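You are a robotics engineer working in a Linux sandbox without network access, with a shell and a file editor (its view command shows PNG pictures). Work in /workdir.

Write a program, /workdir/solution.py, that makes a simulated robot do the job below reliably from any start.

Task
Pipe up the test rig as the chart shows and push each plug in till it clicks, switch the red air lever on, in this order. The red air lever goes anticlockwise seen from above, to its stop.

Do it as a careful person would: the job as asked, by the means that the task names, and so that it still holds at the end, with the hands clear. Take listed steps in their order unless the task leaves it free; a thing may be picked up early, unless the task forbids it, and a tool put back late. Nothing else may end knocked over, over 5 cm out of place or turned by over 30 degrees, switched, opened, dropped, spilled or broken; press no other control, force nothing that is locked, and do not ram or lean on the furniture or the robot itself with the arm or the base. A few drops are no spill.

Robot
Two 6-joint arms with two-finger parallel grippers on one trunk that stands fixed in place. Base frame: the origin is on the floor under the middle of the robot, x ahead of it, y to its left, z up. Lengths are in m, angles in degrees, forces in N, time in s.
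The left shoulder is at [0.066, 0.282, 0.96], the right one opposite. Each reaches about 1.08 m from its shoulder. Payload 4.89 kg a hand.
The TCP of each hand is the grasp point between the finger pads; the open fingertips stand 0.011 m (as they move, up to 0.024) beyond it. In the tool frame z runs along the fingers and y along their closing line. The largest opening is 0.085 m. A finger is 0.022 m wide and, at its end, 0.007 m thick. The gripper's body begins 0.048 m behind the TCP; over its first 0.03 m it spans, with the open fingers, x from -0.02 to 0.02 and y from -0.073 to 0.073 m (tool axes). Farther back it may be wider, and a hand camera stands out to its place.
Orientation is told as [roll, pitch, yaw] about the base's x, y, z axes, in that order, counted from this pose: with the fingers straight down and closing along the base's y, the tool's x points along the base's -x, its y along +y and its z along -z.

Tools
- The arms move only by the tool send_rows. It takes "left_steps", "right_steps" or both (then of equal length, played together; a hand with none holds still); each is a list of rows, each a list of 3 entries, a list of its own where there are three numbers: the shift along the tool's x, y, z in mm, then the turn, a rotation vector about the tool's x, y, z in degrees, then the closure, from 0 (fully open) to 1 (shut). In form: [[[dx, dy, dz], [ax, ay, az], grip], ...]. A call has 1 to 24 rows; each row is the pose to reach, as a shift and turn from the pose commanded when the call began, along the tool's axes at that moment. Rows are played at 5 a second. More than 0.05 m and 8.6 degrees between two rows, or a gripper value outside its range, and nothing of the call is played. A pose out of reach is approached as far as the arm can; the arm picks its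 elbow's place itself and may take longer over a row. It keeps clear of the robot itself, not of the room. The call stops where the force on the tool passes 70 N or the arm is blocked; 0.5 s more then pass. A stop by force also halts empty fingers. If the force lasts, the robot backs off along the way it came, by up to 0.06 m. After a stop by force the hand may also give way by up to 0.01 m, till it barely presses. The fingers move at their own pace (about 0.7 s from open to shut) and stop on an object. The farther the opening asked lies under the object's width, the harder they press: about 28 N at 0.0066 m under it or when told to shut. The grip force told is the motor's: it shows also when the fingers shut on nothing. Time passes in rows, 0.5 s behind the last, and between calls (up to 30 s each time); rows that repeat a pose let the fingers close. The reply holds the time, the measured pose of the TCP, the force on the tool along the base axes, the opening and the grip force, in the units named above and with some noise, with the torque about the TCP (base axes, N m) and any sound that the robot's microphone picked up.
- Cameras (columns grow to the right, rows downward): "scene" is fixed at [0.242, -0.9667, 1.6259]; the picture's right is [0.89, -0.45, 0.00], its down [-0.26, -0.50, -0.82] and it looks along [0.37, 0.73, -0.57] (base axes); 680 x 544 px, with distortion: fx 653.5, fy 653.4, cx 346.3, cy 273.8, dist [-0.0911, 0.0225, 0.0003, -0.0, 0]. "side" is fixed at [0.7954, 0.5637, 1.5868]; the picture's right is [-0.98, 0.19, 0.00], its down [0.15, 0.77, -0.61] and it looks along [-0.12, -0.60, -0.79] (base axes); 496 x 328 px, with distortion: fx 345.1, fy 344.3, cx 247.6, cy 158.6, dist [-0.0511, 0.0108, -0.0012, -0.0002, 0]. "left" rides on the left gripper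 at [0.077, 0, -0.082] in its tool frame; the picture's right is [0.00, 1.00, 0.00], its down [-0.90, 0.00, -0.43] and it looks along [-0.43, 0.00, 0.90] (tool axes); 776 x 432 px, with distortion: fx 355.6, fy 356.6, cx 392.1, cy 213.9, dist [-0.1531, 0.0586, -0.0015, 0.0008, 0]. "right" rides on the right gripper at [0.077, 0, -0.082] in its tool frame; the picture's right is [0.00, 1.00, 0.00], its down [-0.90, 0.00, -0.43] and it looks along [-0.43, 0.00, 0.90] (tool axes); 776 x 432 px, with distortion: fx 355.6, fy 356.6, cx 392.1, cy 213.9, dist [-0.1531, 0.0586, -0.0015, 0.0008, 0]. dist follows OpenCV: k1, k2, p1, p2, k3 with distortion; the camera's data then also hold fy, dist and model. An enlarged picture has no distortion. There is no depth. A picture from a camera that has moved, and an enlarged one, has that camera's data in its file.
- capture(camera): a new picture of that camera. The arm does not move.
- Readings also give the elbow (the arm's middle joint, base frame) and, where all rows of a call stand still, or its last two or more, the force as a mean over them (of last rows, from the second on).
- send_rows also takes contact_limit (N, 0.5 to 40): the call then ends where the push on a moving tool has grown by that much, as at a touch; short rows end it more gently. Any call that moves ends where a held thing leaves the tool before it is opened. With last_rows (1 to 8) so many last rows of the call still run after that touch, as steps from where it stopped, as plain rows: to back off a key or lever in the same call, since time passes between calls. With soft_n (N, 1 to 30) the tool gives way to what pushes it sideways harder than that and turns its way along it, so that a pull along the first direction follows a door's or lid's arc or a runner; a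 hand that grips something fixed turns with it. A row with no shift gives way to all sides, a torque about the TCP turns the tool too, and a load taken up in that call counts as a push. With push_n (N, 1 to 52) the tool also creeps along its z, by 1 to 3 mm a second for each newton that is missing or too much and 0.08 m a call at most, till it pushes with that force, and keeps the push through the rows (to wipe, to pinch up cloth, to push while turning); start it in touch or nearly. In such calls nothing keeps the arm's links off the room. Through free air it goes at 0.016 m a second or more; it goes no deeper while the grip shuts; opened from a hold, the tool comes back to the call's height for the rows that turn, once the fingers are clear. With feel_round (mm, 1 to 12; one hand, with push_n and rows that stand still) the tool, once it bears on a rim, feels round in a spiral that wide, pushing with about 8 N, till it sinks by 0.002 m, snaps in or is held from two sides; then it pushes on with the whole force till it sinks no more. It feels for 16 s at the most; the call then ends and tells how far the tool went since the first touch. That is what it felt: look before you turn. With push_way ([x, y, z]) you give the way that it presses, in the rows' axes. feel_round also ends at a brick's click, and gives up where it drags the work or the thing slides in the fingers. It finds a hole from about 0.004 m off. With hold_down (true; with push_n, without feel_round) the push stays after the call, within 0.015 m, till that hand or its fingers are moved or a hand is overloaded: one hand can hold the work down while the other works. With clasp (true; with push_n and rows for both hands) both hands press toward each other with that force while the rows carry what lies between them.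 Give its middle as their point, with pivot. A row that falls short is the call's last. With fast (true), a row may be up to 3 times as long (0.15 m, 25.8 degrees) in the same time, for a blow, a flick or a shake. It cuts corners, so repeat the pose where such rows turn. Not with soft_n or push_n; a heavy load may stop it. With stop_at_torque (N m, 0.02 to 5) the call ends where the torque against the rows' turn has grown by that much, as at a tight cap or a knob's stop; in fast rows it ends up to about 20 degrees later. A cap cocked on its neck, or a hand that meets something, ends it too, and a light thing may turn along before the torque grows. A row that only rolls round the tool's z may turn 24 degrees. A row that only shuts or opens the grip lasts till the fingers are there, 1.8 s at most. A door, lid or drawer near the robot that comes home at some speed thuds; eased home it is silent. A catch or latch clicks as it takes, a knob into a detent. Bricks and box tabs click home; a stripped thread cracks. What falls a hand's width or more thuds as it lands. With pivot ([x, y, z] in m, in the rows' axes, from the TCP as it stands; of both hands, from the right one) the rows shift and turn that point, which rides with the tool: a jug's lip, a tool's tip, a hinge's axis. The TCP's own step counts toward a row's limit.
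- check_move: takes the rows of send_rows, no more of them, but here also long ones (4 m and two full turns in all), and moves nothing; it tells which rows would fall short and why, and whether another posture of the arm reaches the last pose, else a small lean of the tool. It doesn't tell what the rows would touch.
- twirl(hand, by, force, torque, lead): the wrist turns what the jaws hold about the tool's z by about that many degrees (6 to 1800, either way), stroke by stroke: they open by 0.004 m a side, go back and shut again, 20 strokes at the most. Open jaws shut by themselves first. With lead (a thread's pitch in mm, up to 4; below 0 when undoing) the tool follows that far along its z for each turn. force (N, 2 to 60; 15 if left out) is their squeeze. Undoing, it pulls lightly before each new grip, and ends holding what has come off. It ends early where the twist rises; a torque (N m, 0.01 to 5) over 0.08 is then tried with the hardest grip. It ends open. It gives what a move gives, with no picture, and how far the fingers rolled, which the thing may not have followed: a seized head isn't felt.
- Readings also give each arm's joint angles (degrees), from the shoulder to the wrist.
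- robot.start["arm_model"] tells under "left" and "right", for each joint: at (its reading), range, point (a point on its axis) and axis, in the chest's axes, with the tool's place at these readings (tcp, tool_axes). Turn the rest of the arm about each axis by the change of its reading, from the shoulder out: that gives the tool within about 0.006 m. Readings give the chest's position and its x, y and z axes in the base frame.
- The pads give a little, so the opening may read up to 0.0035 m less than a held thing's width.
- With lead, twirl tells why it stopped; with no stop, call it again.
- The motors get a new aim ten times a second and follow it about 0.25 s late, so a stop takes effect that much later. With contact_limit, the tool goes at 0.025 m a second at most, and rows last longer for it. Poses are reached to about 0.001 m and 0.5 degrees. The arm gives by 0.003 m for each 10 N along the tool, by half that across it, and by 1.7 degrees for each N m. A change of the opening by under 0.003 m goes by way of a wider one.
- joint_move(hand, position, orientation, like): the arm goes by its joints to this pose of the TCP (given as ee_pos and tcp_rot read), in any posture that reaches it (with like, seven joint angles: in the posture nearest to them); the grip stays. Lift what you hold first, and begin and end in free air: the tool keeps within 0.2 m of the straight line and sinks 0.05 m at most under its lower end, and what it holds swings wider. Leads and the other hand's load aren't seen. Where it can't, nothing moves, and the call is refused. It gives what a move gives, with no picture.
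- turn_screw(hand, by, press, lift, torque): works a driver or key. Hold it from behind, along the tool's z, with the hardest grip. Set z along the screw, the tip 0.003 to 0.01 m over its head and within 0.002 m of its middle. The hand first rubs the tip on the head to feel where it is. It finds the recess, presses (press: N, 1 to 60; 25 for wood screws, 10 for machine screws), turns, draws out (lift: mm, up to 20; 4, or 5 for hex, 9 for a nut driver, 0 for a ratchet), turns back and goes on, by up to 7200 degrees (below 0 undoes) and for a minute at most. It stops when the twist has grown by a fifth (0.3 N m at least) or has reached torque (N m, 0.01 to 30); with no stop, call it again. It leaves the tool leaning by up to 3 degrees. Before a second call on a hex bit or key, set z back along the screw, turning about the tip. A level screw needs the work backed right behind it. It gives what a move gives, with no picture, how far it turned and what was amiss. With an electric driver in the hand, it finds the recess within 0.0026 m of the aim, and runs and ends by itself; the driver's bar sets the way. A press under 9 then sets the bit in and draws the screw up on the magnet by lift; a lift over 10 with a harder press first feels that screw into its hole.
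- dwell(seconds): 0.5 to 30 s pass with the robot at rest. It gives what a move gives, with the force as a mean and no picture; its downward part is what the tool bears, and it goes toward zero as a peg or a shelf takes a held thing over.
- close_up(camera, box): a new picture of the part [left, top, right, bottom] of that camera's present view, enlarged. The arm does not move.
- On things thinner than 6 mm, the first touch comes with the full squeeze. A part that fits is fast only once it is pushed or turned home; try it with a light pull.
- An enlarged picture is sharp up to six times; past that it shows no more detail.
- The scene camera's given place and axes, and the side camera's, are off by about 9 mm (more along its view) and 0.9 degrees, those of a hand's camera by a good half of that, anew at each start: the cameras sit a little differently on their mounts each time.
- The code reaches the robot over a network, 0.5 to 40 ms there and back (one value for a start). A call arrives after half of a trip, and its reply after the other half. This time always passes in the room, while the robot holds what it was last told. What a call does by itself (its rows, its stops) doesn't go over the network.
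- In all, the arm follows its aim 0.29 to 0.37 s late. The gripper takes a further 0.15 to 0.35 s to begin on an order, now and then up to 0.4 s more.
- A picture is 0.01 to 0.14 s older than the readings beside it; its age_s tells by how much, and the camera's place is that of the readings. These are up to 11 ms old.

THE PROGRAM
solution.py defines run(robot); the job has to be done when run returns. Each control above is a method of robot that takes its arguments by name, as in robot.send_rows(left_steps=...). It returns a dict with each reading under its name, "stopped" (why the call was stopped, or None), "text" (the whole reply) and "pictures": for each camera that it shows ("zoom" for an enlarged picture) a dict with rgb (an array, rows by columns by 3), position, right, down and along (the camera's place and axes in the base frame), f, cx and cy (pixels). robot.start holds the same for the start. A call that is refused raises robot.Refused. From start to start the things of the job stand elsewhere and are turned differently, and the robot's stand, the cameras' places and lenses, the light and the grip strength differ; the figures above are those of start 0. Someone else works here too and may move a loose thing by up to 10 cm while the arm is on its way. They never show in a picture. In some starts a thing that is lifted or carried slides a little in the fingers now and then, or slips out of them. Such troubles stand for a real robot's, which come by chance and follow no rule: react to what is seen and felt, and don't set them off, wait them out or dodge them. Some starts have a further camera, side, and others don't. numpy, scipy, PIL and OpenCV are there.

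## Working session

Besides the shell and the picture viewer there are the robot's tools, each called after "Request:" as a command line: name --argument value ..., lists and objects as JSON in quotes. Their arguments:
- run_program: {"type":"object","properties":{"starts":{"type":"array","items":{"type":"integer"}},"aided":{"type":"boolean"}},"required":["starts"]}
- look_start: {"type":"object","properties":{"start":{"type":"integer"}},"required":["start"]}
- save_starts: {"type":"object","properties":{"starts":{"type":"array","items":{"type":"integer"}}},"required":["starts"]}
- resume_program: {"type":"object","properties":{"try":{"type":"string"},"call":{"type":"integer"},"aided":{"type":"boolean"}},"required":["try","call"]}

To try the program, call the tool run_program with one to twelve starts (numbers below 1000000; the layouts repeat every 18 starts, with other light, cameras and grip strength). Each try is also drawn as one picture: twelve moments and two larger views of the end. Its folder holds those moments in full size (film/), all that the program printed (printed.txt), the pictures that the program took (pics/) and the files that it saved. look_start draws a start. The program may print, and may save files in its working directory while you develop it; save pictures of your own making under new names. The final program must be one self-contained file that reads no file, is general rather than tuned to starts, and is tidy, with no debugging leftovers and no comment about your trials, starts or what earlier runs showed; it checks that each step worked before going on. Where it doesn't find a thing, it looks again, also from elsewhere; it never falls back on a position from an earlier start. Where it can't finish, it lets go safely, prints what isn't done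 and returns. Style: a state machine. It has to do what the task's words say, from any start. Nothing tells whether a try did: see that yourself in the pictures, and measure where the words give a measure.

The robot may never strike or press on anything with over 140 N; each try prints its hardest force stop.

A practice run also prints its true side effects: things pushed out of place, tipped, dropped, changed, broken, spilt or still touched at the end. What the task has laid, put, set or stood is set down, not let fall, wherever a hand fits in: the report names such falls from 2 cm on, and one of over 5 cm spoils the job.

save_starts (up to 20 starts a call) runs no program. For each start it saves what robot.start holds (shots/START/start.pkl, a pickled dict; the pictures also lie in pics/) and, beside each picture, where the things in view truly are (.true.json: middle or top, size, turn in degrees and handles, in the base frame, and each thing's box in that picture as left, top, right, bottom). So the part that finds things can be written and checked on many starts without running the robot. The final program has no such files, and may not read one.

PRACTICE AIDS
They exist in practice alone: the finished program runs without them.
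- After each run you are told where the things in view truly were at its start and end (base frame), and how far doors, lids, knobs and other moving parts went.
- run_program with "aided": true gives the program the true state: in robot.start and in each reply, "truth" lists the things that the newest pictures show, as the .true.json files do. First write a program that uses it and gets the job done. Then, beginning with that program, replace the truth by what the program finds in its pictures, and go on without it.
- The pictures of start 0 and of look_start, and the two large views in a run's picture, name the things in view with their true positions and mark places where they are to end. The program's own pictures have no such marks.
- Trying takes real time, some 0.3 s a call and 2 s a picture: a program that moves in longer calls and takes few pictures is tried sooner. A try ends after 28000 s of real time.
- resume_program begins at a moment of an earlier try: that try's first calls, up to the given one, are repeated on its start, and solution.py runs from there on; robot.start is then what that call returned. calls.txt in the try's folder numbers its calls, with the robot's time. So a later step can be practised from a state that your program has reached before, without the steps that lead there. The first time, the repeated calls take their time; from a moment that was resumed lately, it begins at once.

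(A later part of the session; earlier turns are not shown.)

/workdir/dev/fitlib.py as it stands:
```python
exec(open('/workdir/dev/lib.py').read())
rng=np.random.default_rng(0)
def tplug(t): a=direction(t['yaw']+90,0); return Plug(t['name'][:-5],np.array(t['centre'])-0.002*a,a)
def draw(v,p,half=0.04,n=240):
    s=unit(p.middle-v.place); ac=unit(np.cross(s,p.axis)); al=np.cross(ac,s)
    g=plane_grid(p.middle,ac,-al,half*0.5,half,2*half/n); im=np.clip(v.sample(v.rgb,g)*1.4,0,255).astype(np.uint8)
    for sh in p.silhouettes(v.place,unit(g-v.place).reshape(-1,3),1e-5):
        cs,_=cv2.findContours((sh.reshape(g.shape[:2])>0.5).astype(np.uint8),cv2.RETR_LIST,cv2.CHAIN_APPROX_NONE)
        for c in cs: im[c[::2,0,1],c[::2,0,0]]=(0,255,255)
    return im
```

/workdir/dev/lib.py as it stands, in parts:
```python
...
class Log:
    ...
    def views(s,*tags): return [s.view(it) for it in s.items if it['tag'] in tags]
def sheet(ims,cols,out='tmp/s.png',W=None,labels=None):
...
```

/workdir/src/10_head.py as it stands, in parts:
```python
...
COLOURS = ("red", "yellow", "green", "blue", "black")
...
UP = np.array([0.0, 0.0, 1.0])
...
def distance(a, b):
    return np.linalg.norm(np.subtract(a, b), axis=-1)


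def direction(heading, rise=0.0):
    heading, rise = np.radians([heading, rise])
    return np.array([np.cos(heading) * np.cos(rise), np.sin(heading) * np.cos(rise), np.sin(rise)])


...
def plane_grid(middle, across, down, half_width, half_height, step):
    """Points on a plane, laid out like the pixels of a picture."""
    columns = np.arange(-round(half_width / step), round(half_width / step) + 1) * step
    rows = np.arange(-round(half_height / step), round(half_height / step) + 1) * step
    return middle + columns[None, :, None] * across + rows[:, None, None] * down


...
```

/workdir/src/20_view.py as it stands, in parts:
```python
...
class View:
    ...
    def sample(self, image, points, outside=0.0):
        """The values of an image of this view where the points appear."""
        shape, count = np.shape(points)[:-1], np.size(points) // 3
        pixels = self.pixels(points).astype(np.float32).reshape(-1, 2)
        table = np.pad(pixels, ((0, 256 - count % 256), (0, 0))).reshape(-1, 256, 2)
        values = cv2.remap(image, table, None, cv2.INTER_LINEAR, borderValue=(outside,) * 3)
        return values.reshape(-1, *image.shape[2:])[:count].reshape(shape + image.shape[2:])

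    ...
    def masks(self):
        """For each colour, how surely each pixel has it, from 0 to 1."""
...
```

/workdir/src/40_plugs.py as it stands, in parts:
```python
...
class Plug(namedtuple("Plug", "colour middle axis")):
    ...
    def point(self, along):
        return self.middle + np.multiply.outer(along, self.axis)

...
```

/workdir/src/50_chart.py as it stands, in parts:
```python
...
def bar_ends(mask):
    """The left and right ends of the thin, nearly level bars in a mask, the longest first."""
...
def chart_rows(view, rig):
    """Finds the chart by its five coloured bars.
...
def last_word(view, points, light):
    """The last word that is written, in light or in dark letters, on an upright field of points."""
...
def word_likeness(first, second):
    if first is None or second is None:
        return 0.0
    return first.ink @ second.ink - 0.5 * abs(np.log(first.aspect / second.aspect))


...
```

Request:
run_program --starts '[19,20,21,23,24,25,26,27,31,33,34,35]' --aided true

```text
start 19: the program ran to its end; ended at 646 s after 380 calls; force stops 0; side effects: none; picture: runs/008_start19/film.png
truly, at the start (base frame, m): yellow hose middle [0.63, 0.136, 0.743]; yellow plug middle [0.725, 0.21, 0.746], turned -79.0 degrees; yellow plug middle [0.746, 0.102, 0.746], turned -79.0 degrees; red hose middle [0.697, 0.001, 0.743]; red plug middle [0.802, 0.06, 0.746], turned -88.0 degrees; red plug middle [0.806, -0.05, 0.746], turned -88.0 degrees; black hose middle [0.646, -0.106, 0.743]; black plug middle [0.723, -0.031, 0.746], turned -65.0 degrees; black plug middle [0.77, -0.131, 0.746], turned -65.0 degrees; blue hose middle [0.564, -0.188, 0.739]; blue plug middle [0.683, -0.176, 0.746], turned -111.0 degrees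; blue plug middle [0.643, -0.278, 0.746], turned -111.0 degrees; green hose middle [0.685, -0.39, 0.743]; green plug middle [0.805, -0.378, 0.746], turned -111.0 degrees; green plug middle [0.764, -0.481, 0.746], turned -111.0 degrees; red air lever middle [0.88, 0.196, 0.798], turned to 0.0 degrees (shut 0.0, open 90.0)
truly, at the end (base frame, m): yellow hose middle [0.762, -0.016, 0.763]; yellow plug middle [0.863, 0.076, 0.78], turned -89.0 degrees; yellow plug middle [0.863, -0.104, 0.78], turned -90.0 degrees; red hose middle [0.758, -0.02, 0.76]; red plug middle [0.863, 0.024, 0.78], turned -90.0 degrees; red plug middle [0.863, -0.068, 0.78], turned -90.0 degrees; black hose middle [0.775, -0.264, 0.764]; black plug middle [0.863, -0.212, 0.78], turned -90.0 degrees; black plug middle [0.863, -0.29, 0.78], turned -90.0 degrees; blue hose middle [0.766, -0.274, 0.759]; blue plug middle [0.863, -0.176, 0.78], turned -89.0 degrees; blue plug middle [0.863, -0.371, 0.78], turned -90.0 degrees; green hose middle [0.782, -0.276, 0.769]; green plug middle [0.863, -0.14, 0.78], turned -90.0 degrees; green plug middle [0.863, -0.419, 0.78], turned -90.0 degrees; red air lever middle [0.854, 0.17, 0.798], turned to 90.0 degrees (shut 0.0, open 90.0)
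truly, parts that move: red air lever turns from 0 (shut) to 90 (open) degrees: 0 at the start, 0 to 90 on the way, 90 at the end
The chart joins these ports, counted from the right: {'red': [7, 8], 'yellow': [6, 9], 'green': [0, 5], 'blue': [1, 4], 'black': [2, 3]}
A blue plug clicked into port 1.
A blue plug clicked into port 4.
A black plug clicked into port 2.
Could not take the plug: something stopped the hand on its way down.
Shifting a black plug to a free place.
A black plug clicked into port 3.
A red plug clicked into port 7.
A red plug clicked into port 8.
A yellow plug clicked into port 6.
A yellow plug clicked into port 9.
Shifting a green plug to a free place.
A green plug clicked into port 5.
A green plug clicked into port 0.
The air lever has turned by 92 degrees to its stop.
Done: the rig is piped up and the air is on.
real 1177 sim 646.1

start 20: the program ran to its end; ended at 63 s after 50 calls; force stops 0; side effects: none; picture: runs/008_start20/film.png
truly, at the start (base frame, m): yellow hose middle [0.767, 0.224, 0.743]; yellow plug middle [0.864, 0.296, 0.746], turned -81.0 degrees; yellow plug middle [0.881, 0.187, 0.746], turned -81.0 degrees; red hose middle [0.671, 0.028, 0.743]; red plug middle [0.766, 0.101, 0.746], turned -80.0 degrees; red plug middle [0.786, -0.007, 0.746], turned -80.0 degrees; black hose middle [0.619, -0.102, 0.744]; black plug middle [0.715, -0.029, 0.747], turned -77.0 degrees; black plug middle [0.734, -0.139, 0.746], turned -81.0 degrees; blue hose middle [0.624, -0.097, 0.745]; blue plug middle [0.745, -0.078, 0.746], turned -109.0 degrees; blue plug middle [0.707, -0.183, 0.746], turned -106.0 degrees; green hose middle [0.677, -0.31, 0.743]; green plug middle [0.796, -0.296, 0.746], turned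 -111.0 degrees; green plug middle [0.758, -0.399, 0.746], turned -111.0 degrees; red air lever middle [0.88, 0.246, 0.798], turned to 0.0 degrees (shut 0.0, open 90.0)
truly, at the end (base frame, m): yellow hose middle [0.767, 0.224, 0.743]; yellow plug middle [0.864, 0.296, 0.746], turned -81.0 degrees; yellow plug middle [0.881, 0.187, 0.746], turned -81.0 degrees; red hose middle [0.671, 0.028, 0.743]; red plug middle [0.766, 0.101, 0.746], turned -80.0 degrees; red plug middle [0.786, -0.007, 0.746], turned -80.0 degrees; black hose middle [0.619, -0.102, 0.744]; black plug middle [0.715, -0.029, 0.747], turned -77.0 degrees; black plug middle [0.734, -0.139, 0.746], turned -81.0 degrees; blue hose middle [0.624, -0.097, 0.745]; blue plug middle [0.745, -0.078, 0.746], turned -109.0 degrees; blue plug middle [0.707, -0.183, 0.746], turned -106.0 degrees; green hose middle [0.677, -0.31, 0.743]; green plug middle [0.796, -0.296, 0.746], turned -111.0 degrees; green plug middle [0.758, -0.399, 0.746], turned -111.0 degrees; red air lever middle [0.88, 0.246, 0.798], turned to 0.0 degrees (shut 0.0, open 90.0)
truly, parts that move: red air lever turns from 0 (shut) to 90 (open) degrees: 0 at the start, 0 to 0 on the way, 0 at the end
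Could not learn which hose joins which ports: the chart's names do not match the ports' labels.
Could not learn which hose joins which ports: the chart's bars are not all in sight.
Could not learn which hose joins which ports: the chart's names do not match the ports' labels.
Could not learn which hose joins which ports: the chart's names do not match the ports' labels.
Could not learn which hose joins which ports: the chart's bars do not line up.
Not done: the rig or its chart could not be made out, so nothing is piped up.
Not done: the air is not switched on.
real 212 sim 63.2

start 21: the program ran to its end; ended at 564 s after 325 calls; force stops 0; side effects: none; picture: runs/008_start21/film.png
truly, at the start (base frame, m): yellow hose middle [0.724, 0.279, 0.743]; yellow plug middle [0.824, 0.348, 0.746], turned -83.0 degrees; yellow plug middle [0.838, 0.238, 0.746], turned -83.0 degrees; red hose middle [0.713, 0.026, 0.743]; red plug middle [0.827, 0.062, 0.746], turned -100.0 degrees; red plug middle [0.81, -0.046, 0.746], turned -99.0 degrees; black hose middle [0.645, 0.059, 0.744]; black plug middle [0.745, 0.126, 0.746], turned -83.0 degrees; black plug middle [0.758, 0.018, 0.746], turned -83.0 degrees; blue hose middle [0.557, -0.109, 0.739]; blue plug middle [0.673, -0.08, 0.746], turned -103.0 degrees; blue plug middle [0.649, -0.187, 0.746], turned -103.0 degrees; green hose middle [0.668, -0.414, 0.743]; green plug middle [0.752, -0.327, 0.746], turned -71.0 degrees; green plug middle [0.787, -0.431, 0.746], turned -71.0 degrees; red air lever middle [0.88, 0.296, 0.798], turned to 0.0 degrees (shut 0.0, open 90.0)
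truly, at the end (base frame, m): yellow hose middle [0.762, 0.084, 0.763]; yellow plug middle [0.863, 0.176, 0.78], turned -89.0 degrees; yellow plug middle [0.863, -0.004, 0.78], turned -90.0 degrees; red hose middle [0.758, 0.08, 0.76]; red plug middle [0.863, 0.124, 0.78], turned -90.0 degrees; red plug middle [0.863, 0.032, 0.78], turned -90.0 degrees; black hose middle [0.758, -0.151, 0.76]; black plug middle [0.863, -0.112, 0.78], turned -90.0 degrees; black plug middle [0.863, -0.19, 0.78], turned -90.0 degrees; blue hose middle [0.764, -0.175, 0.764]; blue plug middle [0.863, -0.076, 0.78], turned -90.0 degrees; blue plug middle [0.863, -0.271, 0.78], turned -90.0 degrees; green hose middle [0.782, -0.179, 0.771]; green plug middle [0.863, -0.04, 0.78], turned -90.0 degrees; green plug middle [0.863, -0.319, 0.78], turned -90.0 degrees; red air lever middle [0.854, 0.27, 0.798], turned to 90.0 degrees (shut 0.0, open 90.0)
truly, parts that move: red air lever turns from 0 (shut) to 90 (open) degrees: 0 at the start, 0 to 90 on the way, 90 at the end
The chart joins these ports, counted from the right: {'red': [7, 8], 'yellow': [6, 9], 'green': [0, 5], 'blue': [1, 4], 'black': [2, 3]}
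A black plug clicked into port 2.
A black plug clicked into port 3.
A red plug clicked into port 8.
A red plug clicked into port 7.
A blue plug clicked into port 1.
A blue plug clicked into port 4.
A yellow plug clicked into port 6.
A yellow plug clicked into port 9.
A green plug clicked into port 5.
A green plug clicked into port 0.
The air lever has turned by 93 degrees to its stop.
Done: the rig is piped up and the air is on.
real 1137 sim 563.6

start 23: the program ran to its end; ended at 772 s after 451 calls; force stops 0; side effects: none; picture: runs/008_start23/film.png
truly, at the start (base frame, m): yellow hose middle [0.632, 0.073, 0.743]; yellow plug middle [0.75, 0.098, 0.746], turned -105.0 degrees; yellow plug middle [0.721, -0.009, 0.746], turned -105.0 degrees; red hose middle [0.716, 0.039, 0.748]; red plug middle [0.819, 0.111, 0.746], turned -88.0 degrees; red plug middle [0.823, 0.001, 0.746], turned -88.0 degrees; black hose middle [0.722, -0.097, 0.743]; black plug middle [0.823, -0.031, 0.746], turned -84.0 degrees; black plug middle [0.834, -0.141, 0.746], turned -84.0 degrees; blue hose middle [0.644, -0.262, 0.743]; blue plug middle [0.735, -0.184, 0.746], turned -77.0 degrees; blue plug middle [0.761, -0.291, 0.746], turned -77.0 degrees; green hose middle [0.76, -0.528, 0.743]; green plug middle [0.818, -0.423, 0.746], turned -56.0 degrees; green plug middle [0.88, -0.514, 0.746], turned -56.0 degrees; red air lever middle [0.88, 0.196, 0.798], turned to 0.0 degrees (shut 0.0, open 90.0)
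truly, at the end (base frame, m): yellow hose middle [0.77, -0.004, 0.762]; yellow plug middle [0.863, 0.076, 0.78], turned -90.0 degrees; yellow plug middle [0.863, -0.104, 0.78], turned -90.0 degrees; red hose middle [0.76, -0.037, 0.763]; red plug middle [0.863, 0.024, 0.78], turned -89.0 degrees; red plug middle [0.863, -0.068, 0.78], turned -89.0 degrees; black hose middle [0.758, -0.251, 0.76]; black plug middle [0.863, -0.212, 0.78], turned -90.0 degrees; black plug middle [0.863, -0.29, 0.78], turned -90.0 degrees; blue hose middle [0.766, -0.273, 0.759]; blue plug middle [0.863, -0.176, 0.78], turned -90.0 degrees; blue plug middle [0.863, -0.371, 0.78], turned -90.0 degrees; green hose middle [0.782, -0.278, 0.77]; green plug middle [0.863, -0.14, 0.78], turned -90.0 degrees; green plug middle [0.863, -0.419, 0.78], turned -91.0 degrees; red air lever middle [0.854, 0.17, 0.798], turned to 90.0 degrees (shut 0.0, open 90.0)
truly, parts that move: red air lever turns from 0 (shut) to 90 (open) degrees: 0 at the start, 0 to 90 on the way, 90 at the end
The chart joins these ports, counted from the right: {'red': [7, 8], 'yellow': [6, 9], 'green': [0, 5], 'blue': [1, 4], 'black': [2, 3]}
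A blue plug clicked into port 1.
A blue plug clicked into port 4.
Could not take the plug: the plug does not sit well in the fingers.
Shifting a black plug to a free place.
A black plug clicked into port 2.
A black plug clicked into port 3.
A yellow plug clicked into port 6.
Shifting a yellow plug to a free place.
Shifting a yellow plug to a free place.
Shifting a yellow plug to a free place.
A yellow plug clicked into port 9.
A red plug clicked into port 7.
A red plug clicked into port 8.
A green plug clicked into port 5.
Shifting a green plug to a free place.
A green plug clicked into port 0.
The air lever has turned by 93 degrees to its stop.
Done: the rig is piped up and the air is on.
real 1417 sim 772.4

start 24: the program ran to its end; ended at 572 s after 322 calls; force stops 0; side effects: none; picture: runs/008_start24/film.png
truly, at the start (base frame, m): yellow hose middle [0.656, 0.329, 0.743]; yellow plug middle [0.776, 0.316, 0.746], turned -123.0 degrees; yellow plug middle [0.716, 0.224, 0.746], turned -123.0 degrees; red hose middle [0.698, 0.108, 0.743]; red plug middle [0.793, 0.181, 0.746], turned -80.0 degrees; red plug middle [0.813, 0.072, 0.746], turned -80.0 degrees; black hose middle [0.6, 0.082, 0.743]; black plug middle [0.708, 0.134, 0.747], turned -93.0 degrees; black plug middle [0.706, 0.024, 0.746], turned -91.0 degrees; blue hose middle [0.625, -0.108, 0.743]; blue plug middle [0.725, -0.042, 0.746], turned -84.0 degrees; blue plug middle [0.737, -0.152, 0.746], turned -84.0 degrees; green hose middle [0.586, -0.256, 0.742]; green plug middle [0.69, -0.197, 0.746], turned -87.0 degrees; green plug middle [0.695, -0.306, 0.746], turned -87.0 degrees; red air lever middle [0.88, 0.296, 0.798], turned to 0.0 degrees (shut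 0.0, open 90.0)
truly, at the end (base frame, m): yellow hose middle [0.762, 0.084, 0.763]; yellow plug middle [0.863, 0.176, 0.78], turned -89.0 degrees; yellow plug middle [0.863, -0.004, 0.78], turned -90.0 degrees; red hose middle [0.758, 0.08, 0.76]; red plug middle [0.863, 0.124, 0.78], turned -90.0 degrees; red plug middle [0.863, 0.032, 0.78], turned -89.0 degrees; black hose middle [0.758, -0.152, 0.76]; black plug middle [0.863, -0.112, 0.78], turned -90.0 degrees; black plug middle [0.863, -0.19, 0.78], turned -90.0 degrees; blue hose middle [0.766, -0.174, 0.759]; blue plug middle [0.863, -0.076, 0.78], turned -90.0 degrees; blue plug middle [0.863, -0.271, 0.78], turned -90.0 degrees; green hose middle [0.783, -0.178, 0.769]; green plug middle [0.863, -0.04, 0.78], turned -90.0 degrees; green plug middle [0.863, -0.319, 0.78], turned -90.0 degrees; red air lever middle [0.854, 0.27, 0.798], turned to 90.0 degrees (shut 0.0, open 90.0)
truly, parts that move: red air lever turns from 0 (shut) to 90 (open) degrees: 0 at the start, 0 to 90 on the way, 90 at the end
The chart joins these ports, counted from the right: {'red': [7, 8], 'yellow': [6, 9], 'green': [0, 5], 'blue': [1, 4], 'black': [2, 3]}
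A blue plug clicked into port 1.
A blue plug clicked into port 4.
A black plug clicked into port 2.
A black plug clicked into port 3.
A red plug clicked into port 7.
A red plug clicked into port 8.
A green plug clicked into port 5.
A green plug clicked into port 0.
A yellow plug clicked into port 6.
A yellow plug clicked into port 9.
The air lever has turned by 94 degrees to its stop.
Done: the rig is piped up and the air is on.
real 1155 sim 571.8

start 25: the program ran to its end; ended at 604 s after 343 calls; force stops 0; side effects: none; picture: runs/008_start25/film.png
truly, at the start (base frame, m): yellow hose middle [0.654, 0.247, 0.743]; yellow plug middle [0.747, 0.324, 0.746], turned -78.0 degrees; yellow plug middle [0.771, 0.216, 0.746], turned -78.0 degrees; red hose middle [0.681, 0.079, 0.743]; red plug middle [0.775, 0.153, 0.746], turned -79.0 degrees; red plug middle [0.796, 0.045, 0.746], turned -79.0 degrees; black hose middle [0.644, -0.073, 0.744]; black plug middle [0.728, 0.013, 0.746], turned -71.0 degrees; black plug middle [0.764, -0.091, 0.746], turned -72.0 degrees; blue hose middle [0.696, -0.15, 0.743]; blue plug middle [0.816, -0.137, 0.746], turned -111.0 degrees; blue plug middle [0.777, -0.24, 0.746], turned -111.0 degrees; green hose middle [0.574, -0.306, 0.74]; green plug middle [0.694, -0.312, 0.746], turned -120.0 degrees; green plug middle [0.64, -0.407, 0.746], turned -120.0 degrees; red air lever middle [0.88, 0.296, 0.798], turned to 0.0 degrees (shut 0.0, open 90.0)
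truly, at the end (base frame, m): yellow hose middle [0.762, 0.085, 0.763]; yellow plug middle [0.863, 0.176, 0.78], turned -90.0 degrees; yellow plug middle [0.863, -0.004, 0.78], turned -90.0 degrees; red hose middle [0.758, 0.081, 0.76]; red plug middle [0.863, 0.124, 0.78], turned -90.0 degrees; red plug middle [0.863, 0.032, 0.78], turned -90.0 degrees; black hose middle [0.797, -0.111, 0.77]; black plug middle [0.862, -0.112, 0.78], turned -90.0 degrees; black plug middle [0.863, -0.19, 0.78], turned -90.0 degrees; blue hose middle [0.766, -0.174, 0.759]; blue plug middle [0.863, -0.076, 0.78], turned -90.0 degrees; blue plug middle [0.863, -0.271, 0.78], turned -91.0 degrees; green hose middle [0.782, -0.177, 0.77]; green plug middle [0.863, -0.04, 0.78], turned -90.0 degrees; green plug middle [0.863, -0.319, 0.78], turned -91.0 degrees; red air lever middle [0.854, 0.27, 0.798], turned to 90.0 degrees (shut 0.0, open 90.0)
truly, parts that move: red air lever turns from 0 (shut) to 90 (open) degrees: 0 at the start, 0 to 90 on the way, 90 at the end
The chart joins these ports, counted from the right: {'red': [7, 8], 'yellow': [6, 9], 'green': [0, 5], 'blue': [1, 4], 'black': [2, 3]}
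A black plug clicked into port 2.
A black plug clicked into port 3.
A red plug clicked into port 7.
A red plug clicked into port 8.
Shifting a blue plug to a free place.
A blue plug clicked into port 1.
A blue plug clicked into port 4.
A yellow plug clicked into port 6.
A yellow plug clicked into port 9.
A green plug clicked into port 5.
A green plug clicked into port 0.
The air lever has turned by 91 degrees to its stop.
Done: the rig is piped up and the air is on.
real 1255 sim 604.0

start 26: the program ran to its end; ended at 579 s after 345 calls; force stops 0; side effects: none; picture: runs/008_start26/film.png
truly, at the start (base frame, m): yellow hose middle [0.728, 0.334, 0.743]; yellow plug middle [0.844, 0.365, 0.746], turned -102.0 degrees; yellow plug middle [0.821, 0.258, 0.746], turned -102.0 degrees; red hose middle [0.705, 0.139, 0.743]; red plug middle [0.82, 0.174, 0.746], turned -100.0 degrees; red plug middle [0.801, 0.066, 0.746], turned -100.0 degrees; black hose middle [0.609, -0.002, 0.743]; black plug middle [0.729, 0.002, 0.746], turned -115.0 degrees; black plug middle [0.682, -0.097, 0.746], turned -115.0 degrees; blue hose middle [0.727, -0.151, 0.743]; blue plug middle [0.831, -0.078, 0.746], turned -89.0 degrees; blue plug middle [0.832, -0.188, 0.746], turned -89.0 degrees; green hose middle [0.696, -0.341, 0.743]; green plug middle [0.815, -0.323, 0.746], turned -109.0 degrees; green plug middle [0.78, -0.427, 0.746], turned -109.0 degrees; red air lever middle [0.88, 0.296, 0.798], turned to 0.0 degrees (shut 0.0, open 90.0)
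truly, at the end (base frame, m): yellow hose middle [0.762, 0.085, 0.764]; yellow plug middle [0.863, 0.176, 0.78], turned -90.0 degrees; yellow plug middle [0.863, -0.004, 0.78], turned -90.0 degrees; red hose middle [0.758, 0.08, 0.76]; red plug middle [0.863, 0.124, 0.78], turned -90.0 degrees; red plug middle [0.863, 0.032, 0.78], turned -90.0 degrees; black hose middle [0.758, -0.152, 0.76]; black plug middle [0.863, -0.112, 0.78], turned -90.0 degrees; black plug middle [0.863, -0.19, 0.78], turned -90.0 degrees; blue hose middle [0.767, -0.184, 0.759]; blue plug middle [0.863, -0.076, 0.779], turned -90.0 degrees; blue plug middle [0.863, -0.271, 0.78], turned -90.0 degrees; green hose middle [0.782, -0.178, 0.77]; green plug middle [0.863, -0.04, 0.78], turned -90.0 degrees; green plug middle [0.863, -0.319, 0.78], turned -91.0 degrees; red air lever middle [0.854, 0.27, 0.798], turned to 90.0 degrees (shut 0.0, open 90.0)
truly, parts that move: red air lever turns from 0 (shut) to 90 (open) degrees: 0 at the start, 0 to 90 on the way, 90 at the end
Could not find the ports and the lever, and calibrate the hand cameras: the lever is not in sight.
The chart joins these ports, counted from the right: {'red': [7, 8], 'yellow': [6, 9], 'green': [0, 5], 'blue': [1, 4], 'black': [2, 3]}
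A blue plug clicked into port 1.
A blue plug clicked into port 4.
A black plug clicked into port 2.
A black plug clicked into port 3.
A red plug clicked into port 7.
A red plug clicked into port 8.
A yellow plug clicked into port 6.
A yellow plug clicked into port 9.
A green plug clicked into port 5.
A green plug clicked into port 0.
The air lever has turned by 93 degrees to its stop.
Done: the rig is piped up and the air is on.
real 1142 sim 578.9

start 27: the program ran to its end; ended at 840 s after 510 calls; force stops 0; side effects: none; picture: runs/008_start27/film.png
truly, at the start (base frame, m): yellow hose middle [0.717, 0.173, 0.743]; yellow plug middle [0.805, 0.256, 0.746], turned -74.0 degrees; yellow plug middle [0.835, 0.15, 0.746], turned -74.0 degrees; red hose middle [0.708, -0.067, 0.743]; red plug middle [0.819, -0.019, 0.746], turned -94.0 degrees; red plug middle [0.811, -0.129, 0.746], turned -94.0 degrees; black hose middle [0.686, -0.027, 0.744]; black plug middle [0.798, 0.018, 0.746], turned -95.0 degrees; black plug middle [0.788, -0.091, 0.746], turned -96.0 degrees; blue hose middle [0.6, -0.179, 0.743]; blue plug middle [0.715, -0.143, 0.746], turned -100.0 degrees; blue plug middle [0.696, -0.251, 0.746], turned -100.0 degrees; green hose middle [0.698, -0.445, 0.743]; green plug middle [0.808, -0.396, 0.746], turned -93.0 degrees; green plug middle [0.802, -0.506, 0.746], turned -93.0 degrees; red air lever middle [0.88, 0.196, 0.798], turned to 0.0 degrees (shut 0.0, open 90.0)
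truly, at the end (base frame, m): yellow hose middle [0.796, -0.042, 0.775]; yellow plug middle [0.863, 0.076, 0.78], turned -90.0 degrees; yellow plug middle [0.863, -0.104, 0.78], turned -89.0 degrees; red hose middle [0.766, -0.049, 0.761]; red plug middle [0.863, 0.024, 0.78], turned -90.0 degrees; red plug middle [0.863, -0.068, 0.78], turned -90.0 degrees; black hose middle [0.622, -0.108, 0.743]; black plug middle [0.714, 0.019, 0.747], turned -50.0 degrees; black plug middle [0.711, -0.235, 0.75], turned -123.0 degrees; blue hose middle [0.765, -0.268, 0.759]; blue plug middle [0.863, -0.176, 0.78], turned -90.0 degrees; blue plug middle [0.863, -0.371, 0.78], turned -91.0 degrees; green hose middle [0.783, -0.279, 0.768]; green plug middle [0.863, -0.14, 0.78], turned -89.0 degrees; green plug middle [0.863, -0.419, 0.78], turned -91.0 degrees; red air lever middle [0.88, 0.196, 0.798], turned to 0.0 degrees (shut 0.0, open 90.0)
truly, parts that move: red air lever turns from 0 (shut) to 90 (open) degrees: 0 at the start, 0 to 0 on the way, 0 at the end
The chart joins these ports, counted from the right: {'red': [7, 8], 'yellow': [6, 9], 'green': [0, 5], 'blue': [1, 4], 'black': [2, 3]}
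A blue plug clicked into port 1.
A blue plug clicked into port 4.
Could not push it in till it clicks: the plug does not sit well in the fingers.
Could not push it in till it clicks: the plug does not sit well in the fingers.
Could not push it in till it clicks: the plug does not sit well in the fingers.
Could not push it in till it clicks: the plug does not sit well in the fingers.
Could not take the plug: the plug does not sit well in the fingers.
Shifting a black plug to a free place.
A red plug clicked into port 8.
A red plug clicked into port 7.
A yellow plug clicked into port 9.
A yellow plug clicked into port 6.
A green plug clicked into port 5.
A green plug clicked into port 0.
Shifting a black plug to a free place.
Could not look closely at that plug and at what lies round it: the plug no longer lies where it did.
Could not look closely at that plug and at what lies round it: the plug no longer lies where it did.
Could not look closely at that plug and at what lies round it: the plug no longer lies where it did.
Could not look closely at that plug and at what lies round it: the plug no longer lies where it did.
Could not look closely at that plug and at what lies round it: the plug no longer lies where it did.
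Could not look closely at that plug and at what lies round it: the plug no longer lies where it did.
Could not look closely at that plug and at what lies round it: the plug no longer lies where it did.
Could not look closely at that plug and at what lies round it: the plug no longer lies where it did.
Could not look closely at that plug and at what lies round it: the plug no longer lies where it did.
Could not look closely at that plug and at what lies round it: the plug no longer lies where it did.
Could not look closely at that plug and at what lies round it: the plug no longer lies where it did.
Not done: the black hose is missing in ports [2, 3].
Not done: the air is not switched on.
real 1575 sim 839.6

start 31: the program ran to its end; ended at 553 s after 323 calls; force stops 0; side effects: none; picture: runs/008_start31/film.png
truly, at the start (base frame, m): yellow hose middle [0.614, 0.116, 0.743]; yellow plug middle [0.688, 0.211, 0.746], turned -65.0 degrees; yellow plug middle [0.735, 0.111, 0.746], turned -65.0 degrees; red hose middle [0.717, 0.193, 0.743]; red plug middle [0.833, 0.226, 0.746], turned -101.0 degrees; red plug middle [0.811, 0.118, 0.746], turned -101.0 degrees; black hose middle [0.694, -0.019, 0.743]; black plug middle [0.81, 0.015, 0.746], turned -101.0 degrees; black plug middle [0.789, -0.093, 0.746], turned -101.0 degrees; blue hose middle [0.631, -0.157, 0.743]; blue plug middle [0.692, -0.054, 0.746], turned -58.0 degrees; blue plug middle [0.751, -0.147, 0.746], turned -58.0 degrees; green hose middle [0.66, -0.411, 0.743]; green plug middle [0.739, -0.321, 0.746], turned -68.0 degrees; green plug middle [0.78, -0.423, 0.746], turned -68.0 degrees; red air lever middle [0.88, 0.296, 0.798], turned to 0.0 degrees (shut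 0.0, open 90.0)
truly, at the end (base frame, m): yellow hose middle [0.763, 0.086, 0.76]; yellow plug middle [0.863, 0.176, 0.78], turned -90.0 degrees; yellow plug middle [0.863, -0.004, 0.78], turned -90.0 degrees; red hose middle [0.758, 0.075, 0.76]; red plug middle [0.863, 0.124, 0.78], turned -90.0 degrees; red plug middle [0.863, 0.032, 0.78], turned -90.0 degrees; black hose middle [0.765, -0.178, 0.759]; black plug middle [0.863, -0.112, 0.78], turned -90.0 degrees; black plug middle [0.863, -0.191, 0.78], turned -88.0 degrees; blue hose middle [0.766, -0.174, 0.759]; blue plug middle [0.863, -0.076, 0.78], turned -90.0 degrees; blue plug middle [0.863, -0.271, 0.78], turned -90.0 degrees; green hose middle [0.783, -0.179, 0.769]; green plug middle [0.863, -0.04, 0.78], turned -90.0 degrees; green plug middle [0.863, -0.319, 0.78], turned -90.0 degrees; red air lever middle [0.854, 0.27, 0.798], turned to 90.0 degrees (shut 0.0, open 90.0)
truly, parts that move: red air lever turns from 0 (shut) to 90 (open) degrees: 0 at the start, 0 to 90 on the way, 90 at the end
The chart joins these ports, counted from the right: {'red': [7, 8], 'yellow': [6, 9], 'green': [0, 5], 'blue': [1, 4], 'black': [2, 3]}
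A black plug clicked into port 2.
A black plug clicked into port 3.
A blue plug clicked into port 1.
A blue plug clicked into port 4.
A yellow plug clicked into port 6.
A yellow plug clicked into port 9.
A red plug clicked into port 7.
A red plug clicked into port 8.
A green plug clicked into port 5.
A green plug clicked into port 0.
The air lever has turned by 93 degrees to its stop.
Done: the rig is piped up and the air is on.
real 1157 sim 552.6

start 33: the program ran to its end; ended at 613 s after 343 calls; force stops 0; side effects: none; picture: runs/008_start33/film.png
truly, at the start (base frame, m): yellow hose middle [0.709, 0.358, 0.743]; yellow plug middle [0.829, 0.369, 0.746], turned -115.0 degrees; yellow plug middle [0.786, 0.267, 0.746], turned -107.0 degrees; red hose middle [0.641, 0.272, 0.744]; red plug middle [0.749, 0.337, 0.746], turned -86.0 degrees; red plug middle [0.745, 0.203, 0.746], turned -95.0 degrees; black hose middle [0.659, 0.141, 0.743]; black plug middle [0.779, 0.148, 0.746], turned -114.0 degrees; black plug middle [0.735, 0.048, 0.746], turned -114.0 degrees; blue hose middle [0.645, -0.123, 0.743]; blue plug middle [0.729, -0.037, 0.746], turned -72.0 degrees; blue plug middle [0.764, -0.142, 0.746], turned -72.0 degrees; green hose middle [0.676, -0.252, 0.743]; green plug middle [0.794, -0.23, 0.746], turned -107.0 degrees; green plug middle [0.762, -0.335, 0.746], turned -107.0 degrees; red air lever middle [0.88, 0.346, 0.798], turned to 0.0 degrees (shut 0.0, open 90.0)
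truly, at the end (base frame, m): yellow hose middle [0.762, 0.134, 0.764]; yellow plug middle [0.863, 0.226, 0.78], turned -90.0 degrees; yellow plug middle [0.863, 0.046, 0.78], turned -90.0 degrees; red hose middle [0.758, 0.13, 0.76]; red plug middle [0.863, 0.174, 0.78], turned -90.0 degrees; red plug middle [0.863, 0.082, 0.78], turned -90.0 degrees; black hose middle [0.758, -0.102, 0.761]; black plug middle [0.863, -0.062, 0.78], turned -91.0 degrees; black plug middle [0.863, -0.14, 0.78], turned -90.0 degrees; blue hose middle [0.766, -0.123, 0.759]; blue plug middle [0.863, -0.026, 0.78], turned -90.0 degrees; blue plug middle [0.863, -0.221, 0.78], turned -90.0 degrees; green hose middle [0.782, -0.128, 0.77]; green plug middle [0.863, 0.01, 0.78], turned -90.0 degrees; green plug middle [0.863, -0.269, 0.78], turned -92.0 degrees; red air lever middle [0.854, 0.32, 0.798], turned to 90.0 degrees (shut 0.0, open 90.0)
truly, parts that move: red air lever turns from 0 (shut) to 90 (open) degrees: 0 at the start, 0 to 90 on the way, 90 at the end
The chart joins these ports, counted from the right: {'red': [7, 8], 'yellow': [6, 9], 'green': [0, 5], 'blue': [1, 4], 'black': [2, 3]}
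A blue plug clicked into port 1.
A blue plug clicked into port 4.
A black plug clicked into port 2.
A black plug clicked into port 3.
A red plug clicked into port 7.
A red plug clicked into port 8.
A yellow plug clicked into port 6.
A yellow plug clicked into port 9.
Shifting a green plug to a free place.
A green plug clicked into port 5.
A green plug clicked into port 0.
The air lever has turned by 94 degrees to its stop.
Done: the rig is piped up and the air is on.
real 1175 sim 613.2

start 34: the program ran to its end; ended at 559 s after 324 calls; force stops 0; side effects: none; picture: runs/008_start34/film.png
truly, at the start (base frame, m): yellow hose middle [0.72, 0.185, 0.743]; yellow plug middle [0.819, 0.252, 0.746], turned -83.0 degrees; yellow plug middle [0.832, 0.143, 0.746], turned -83.0 degrees; red hose middle [0.722, -0.029, 0.743]; red plug middle [0.832, 0.021, 0.746], turned -93.0 degrees; red plug middle [0.826, -0.089, 0.746], turned -93.0 degrees; black hose middle [0.622, -0.065, 0.744]; black plug middle [0.735, -0.026, 0.747], turned -99.0 degrees; black plug middle [0.721, -0.136, 0.746], turned -98.0 degrees; blue hose middle [0.672, -0.252, 0.743]; blue plug middle [0.781, -0.202, 0.746], turned -93.0 degrees; blue plug middle [0.776, -0.312, 0.746], turned -93.0 degrees; green hose middle [0.683, -0.408, 0.743]; green plug middle [0.803, -0.397, 0.746], turned -112.0 degrees; green plug middle [0.762, -0.499, 0.746], turned -112.0 degrees; red air lever middle [0.88, 0.246, 0.798], turned to 0.0 degrees (shut 0.0, open 90.0)
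truly, at the end (base frame, m): yellow hose middle [0.762, 0.035, 0.764]; yellow plug middle [0.863, 0.126, 0.78], turned -90.0 degrees; yellow plug middle [0.863, -0.054, 0.78], turned -90.0 degrees; red hose middle [0.758, 0.031, 0.76]; red plug middle [0.863, 0.074, 0.78], turned -90.0 degrees; red plug middle [0.863, -0.018, 0.78], turned -90.0 degrees; black hose middle [0.757, -0.201, 0.761]; black plug middle [0.863, -0.162, 0.78], turned -90.0 degrees; black plug middle [0.862, -0.24, 0.78], turned -90.0 degrees; blue hose middle [0.766, -0.223, 0.759]; blue plug middle [0.863, -0.126, 0.78], turned -90.0 degrees; blue plug middle [0.863, -0.321, 0.78], turned -90.0 degrees; green hose middle [0.782, -0.228, 0.77]; green plug middle [0.863, -0.09, 0.78], turned -90.0 degrees; green plug middle [0.863, -0.369, 0.78], turned -91.0 degrees; red air lever middle [0.854, 0.22, 0.798], turned to 90.0 degrees (shut 0.0, open 90.0)
truly, parts that move: red air lever turns from 0 (shut) to 90 (open) degrees: 0 at the start, 0 to 90 on the way, 90 at the end
The chart joins these ports, counted from the right: {'red': [7, 8], 'yellow': [6, 9], 'green': [0, 5], 'blue': [1, 4], 'black': [2, 3]}
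A blue plug clicked into port 4.
A blue plug clicked into port 1.
A black plug clicked into port 2.
A black plug clicked into port 3.
A red plug clicked into port 8.
A red plug clicked into port 7.
A yellow plug clicked into port 6.
A yellow plug clicked into port 9.
A green plug clicked into port 5.
A green plug clicked into port 0.
The air lever has turned by 93 degrees to its stop.
Done: the rig is piped up and the air is on.
real 1142 sim 559.2

start 35: the program ran to its end; ended at 594 s after 344 calls; force stops 0; side effects: none; picture: runs/008_start35/film.png
truly, at the start (base frame, m): yellow hose middle [0.611, 0.144, 0.744]; yellow plug middle [0.731, 0.153, 0.747], turned -112.0 degrees; yellow plug middle [0.689, 0.053, 0.746], turned -113.0 degrees; red hose middle [0.679, 0.129, 0.743]; red plug middle [0.798, 0.15, 0.746], turned -107.0 degrees; red plug middle [0.765, 0.045, 0.746], turned -107.0 degrees; black hose middle [0.606, -0.095, 0.743]; black plug middle [0.715, -0.043, 0.746], turned -92.0 degrees; black plug middle [0.711, -0.153, 0.747], turned -92.0 degrees; blue hose middle [0.707, -0.125, 0.743]; blue plug middle [0.826, -0.107, 0.746], turned -109.0 degrees; blue plug middle [0.79, -0.211, 0.746], turned -109.0 degrees; green hose middle [0.598, -0.445, 0.743]; green plug middle [0.665, -0.345, 0.746], turned -61.0 degrees; green plug middle [0.718, -0.442, 0.746], turned -61.0 degrees; red air lever middle [0.88, 0.246, 0.798], turned to 0.0 degrees (shut 0.0, open 90.0)
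truly, at the end (base frame, m): yellow hose middle [0.762, 0.036, 0.764]; yellow plug middle [0.863, 0.126, 0.78], turned -90.0 degrees; yellow plug middle [0.863, -0.054, 0.78], turned -90.0 degrees; red hose middle [0.758, 0.026, 0.76]; red plug middle [0.863, 0.074, 0.78], turned -90.0 degrees; red plug middle [0.863, -0.018, 0.78], turned -90.0 degrees; black hose middle [0.758, -0.203, 0.76]; black plug middle [0.863, -0.162, 0.78], turned -90.0 degrees; black plug middle [0.863, -0.24, 0.78], turned -90.0 degrees; blue hose middle [0.765, -0.224, 0.759]; blue plug middle [0.863, -0.126, 0.78], turned -89.0 degrees; blue plug middle [0.863, -0.321, 0.78], turned -90.0 degrees; green hose middle [0.783, -0.229, 0.769]; green plug middle [0.863, -0.09, 0.78], turned -90.0 degrees; green plug middle [0.863, -0.369, 0.78], turned -90.0 degrees; red air lever middle [0.854, 0.22, 0.798], turned to 90.0 degrees (shut 0.0, open 90.0)
truly, parts that move: red air lever turns from 0 (shut) to 90 (open) degrees: 0 at the start, 0 to 90 on the way, 90 at the end
The chart joins these ports, counted from the right: {'red': [7, 8], 'yellow': [6, 9], 'green': [0, 5], 'blue': [1, 4], 'black': [2, 3]}
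A blue plug clicked into port 1.
A blue plug clicked into port 4.
A black plug clicked into port 2.
A black plug clicked into port 3.
A red plug clicked into port 7.
A red plug clicked into port 8.
A yellow plug clicked into port 9.
Shifting a yellow plug to a free place.
A yellow plug clicked into port 6.
A green plug clicked into port 5.
A green plug clicked into port 0.
The air lever has turned by 93 degrees to its stop.
Done: the rig is piped up and the air is on.
real 1156 sim 594.0
```

```bash
cd /workdir; cat > tmp/t11.py <<'E'
exec(open('/workdir/dev/fitlib.py').read())
L=Log('008_start20'); vs=L.views('READ_CHART'); print([(v.i,v.hand,round(v.lens[0,0])) for v in vs]); print(L.white)
sheet([v.rgb[::-1,::-1] for v in vs[:4]+vs[6:7]+vs[10:11]],3,W=600)
E
python tmp/t11.py
```

```text
[(23, 'left', 612), (24, 'right', 595), (26, 'right', 356), (27, 'right', 755), (29, 'left', 600), (30, 'right', 594), (32, 'right', 356), (34, 'left', 604), (35, 'right', 594), (37, 'right', 356), (38, 'right', 768), (40, 'left', 610), (41, 'right', 596), (43, 'right', 356), (44, 'right', 767), (46, 'left', 606), (47, 'right', 590), (49, 'right', 356)]
{'left': array([1.0846637, 1.0229597, 0.8921368], dtype=float32), 'right': array([1.065028 , 1.02     , 0.9145893], dtype=float32)}
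```

View /workdir/tmp/s.png

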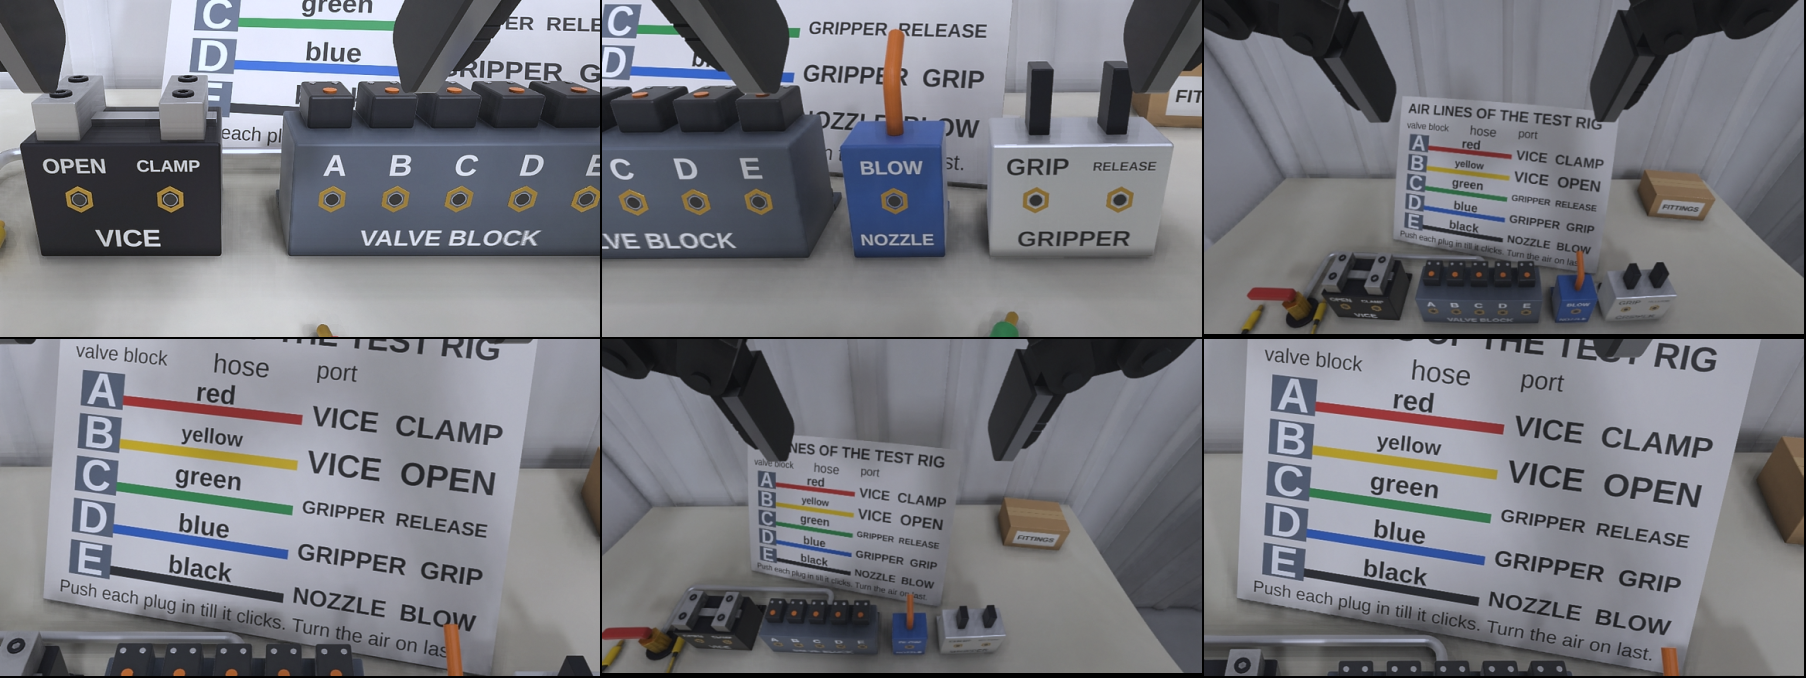

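```bash
cd /workdir; cat > tmp/t11.py <<'E'
exec(open('/workdir/dev/fitlib.py').read())
L=Log('008_start20'); vs={v.i:v for v in L.views('READ_CHART')}; rig=L.rig; ims=[]
for i in (27,38,44,32,49):
    view=vs[i]; step = 0.0006
    grid = plane_grid(rig.point(0.18, 0, 0.13), -rig.along, -direction(rig.heading, 70), 0.4, 0.16, step)
    im=view.sample(view.rgb,grid); im[...,0]=np.maximum(im[...,0],255*view.sample(view.masks['black'],grid))
    bars = {colour: bar_ends(view.sample(view.masks[colour], grid)) for colour in COLOURS}
    im=np.ascontiguousarray(np.clip(im,0,255).astype(np.uint8))
    for c in bars:
        for e in bars[c]: cv2.line(im,*[tuple(p) for p in e.round().astype(int).tolist()],(0,255,255),2)
    try:
        cols,field=chart_rows(view,rig)
        for row in range(5):
            for f in (field(-0.25, 0.0, row - 0.68, row + 0.32),field(1.02, 2.04, row - 0.56, row + 0.26)):
                q=np.array([f[0,0],f[0,-1],f[-1,-1],f[-1,0]])-grid[0,0]
                cv2.polylines(im,[np.c_[q@(grid[0,1]-grid[0,0]),q@(grid[1,0]-grid[0,0])].__truediv__(step**2).round().astype(np.int32)],True,(255,0,255))
    except Setback as e: print(i,e)
    ims.append(im[:,300:1100])
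sheet(ims,3,W=600)
E
python tmp/t11.py
```

```text
32 the chart's bars are not all in sight
49 the chart's bars do not line up
```

View /workdir/tmp/s.png

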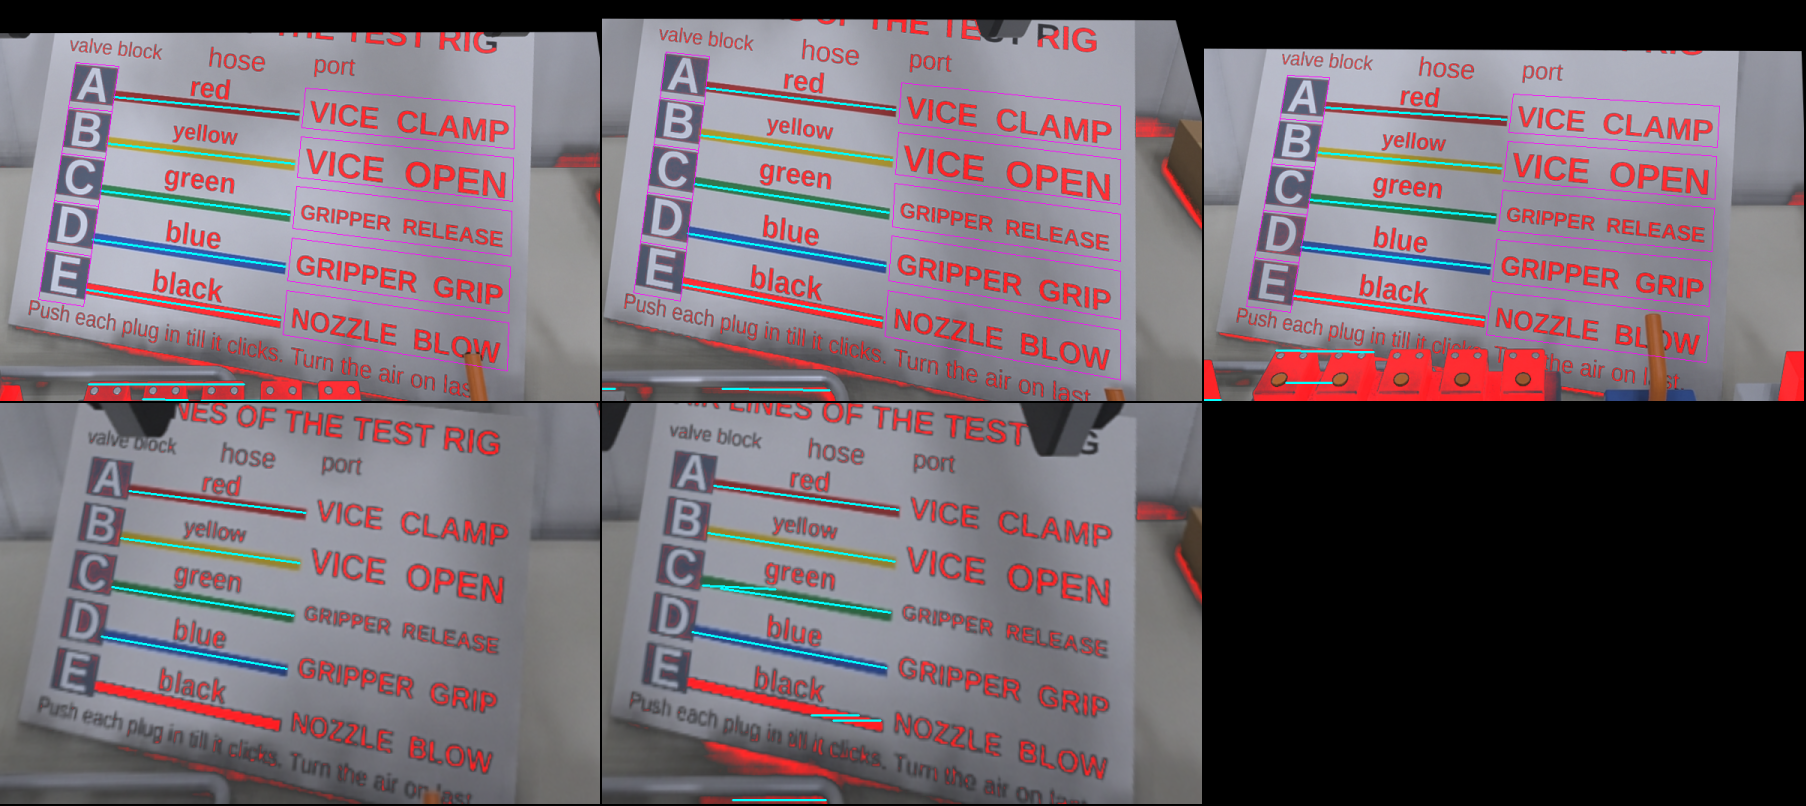

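```bash
cd /workdir; cat > dev/chartlib.py <<'E'
exec(open('/workdir/dev/fitlib.py').read())
np.set_printoptions(linewidth=200,suppress=True)
RIGHT=[7,8,6,9,5,0,4,1,3,2]
def table(chart_view,label_views,rig,ims=None):
    colours, field = chart_rows(chart_view, rig); names = []
    for row in range(len(colours)):
        names.append(last_word(chart_view, field(-0.25, 0.0, row - 0.68, row + 0.32), light=True))
        names.append(last_word(chart_view, field(1.02, 2.04, row - 0.56, row + 0.26), light=False))
        if ims is not None: ims+=[cv2.resize(chart_view.sample(chart_view.rgb,field(-0.25, 0.0, row - 0.68, row + 0.32)),(100,100))]
    T = np.zeros((len(names), len(rig.ports)))
    for number, port in enumerate(rig.ports):
        half_width = min(0.025, np.sort(distance(rig.ports, port))[1] / 2)
        points = plane_grid(port + 0.021 * UP, -rig.along, -UP, half_width, 0.01, 0.0002)
        for view, light in itertools.product(label_views, (True, False)):
            label = last_word(view, points, light)
            T[:, number] = np.maximum(T[:, number], [word_likeness(name, label) for name in names])
    return T,names
def sets(run):
    L=Log(run); its=[it for it in L.items if it['tag']=='READ_CHART']
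    for k in range(len(its)-3):
        if [x['zoom'] for x in its[k:k+4]]==[True,True,False,True] and its[k]['hand']=='left': yield L,[L.view(x) for x in its[k:k+4]]
if __name__=='__main__':
  ims=[]
  for run in sorted(os.listdir('runs')):
    if run<'007': continue
    for L,(a,b,w,z) in sets(run):
        T,names=table(z,[a,b],L.rig,ims if '20' in run else None); good=T[range(10),RIGHT]; T2=T.copy(); T2[range(10),RIGHT]=0
        print(run,good.round(2),'next',T2.max().round(2))
  sheet(ims,15)
E
python dev/chartlib.py
```

```text
007_start0 [0.97 0.96 0.95 0.97 0.95 0.78 0.94 0.82 0.95 0.94] next 0.66
007_start10 [0.96 0.95 0.96 0.96 0.98 0.9  0.94 0.9  0.92 0.93] next 0.68
007_start4 [0.98 0.98 0.96 0.98 0.98 0.93 0.96 0.94 0.94 0.95] next 0.67
008_start19 [0.99 0.89 0.99 0.92 0.98 0.72 0.97 0.88 0.96 0.87] next 0.7
008_start20 [0.94 0.85 0.93 0.84 0.93 0.69 0.91 0.69 0.92 0.  ] next 0.61Traceback (most recent call last):
  File "/workdir/dev/chartlib.py", line 27, in <module>
    T,names=table(z,[a,b],L.rig,ims if '20' in run else None); good=T[range(10),RIGHT]; T2=T.copy(); T2[range(10),RIGHT]=0
            ~~~~~^^^^^^^^^^^^^^^^^^^^^^^^^^^^^^^^^^^^^^^^^^^^
  File "/workdir/dev/chartlib.py", line 5, in table
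    colours, field = chart_rows(chart_view, rig); names = []
                     ~~~~~~~~~~^^^^^^^^^^^^^^^^^
  File "src/50_chart.py", line 30, in chart_rows
    raise Setback("the chart's bars are not all in sight")
Setback: the chart's bars are not all in sight
```

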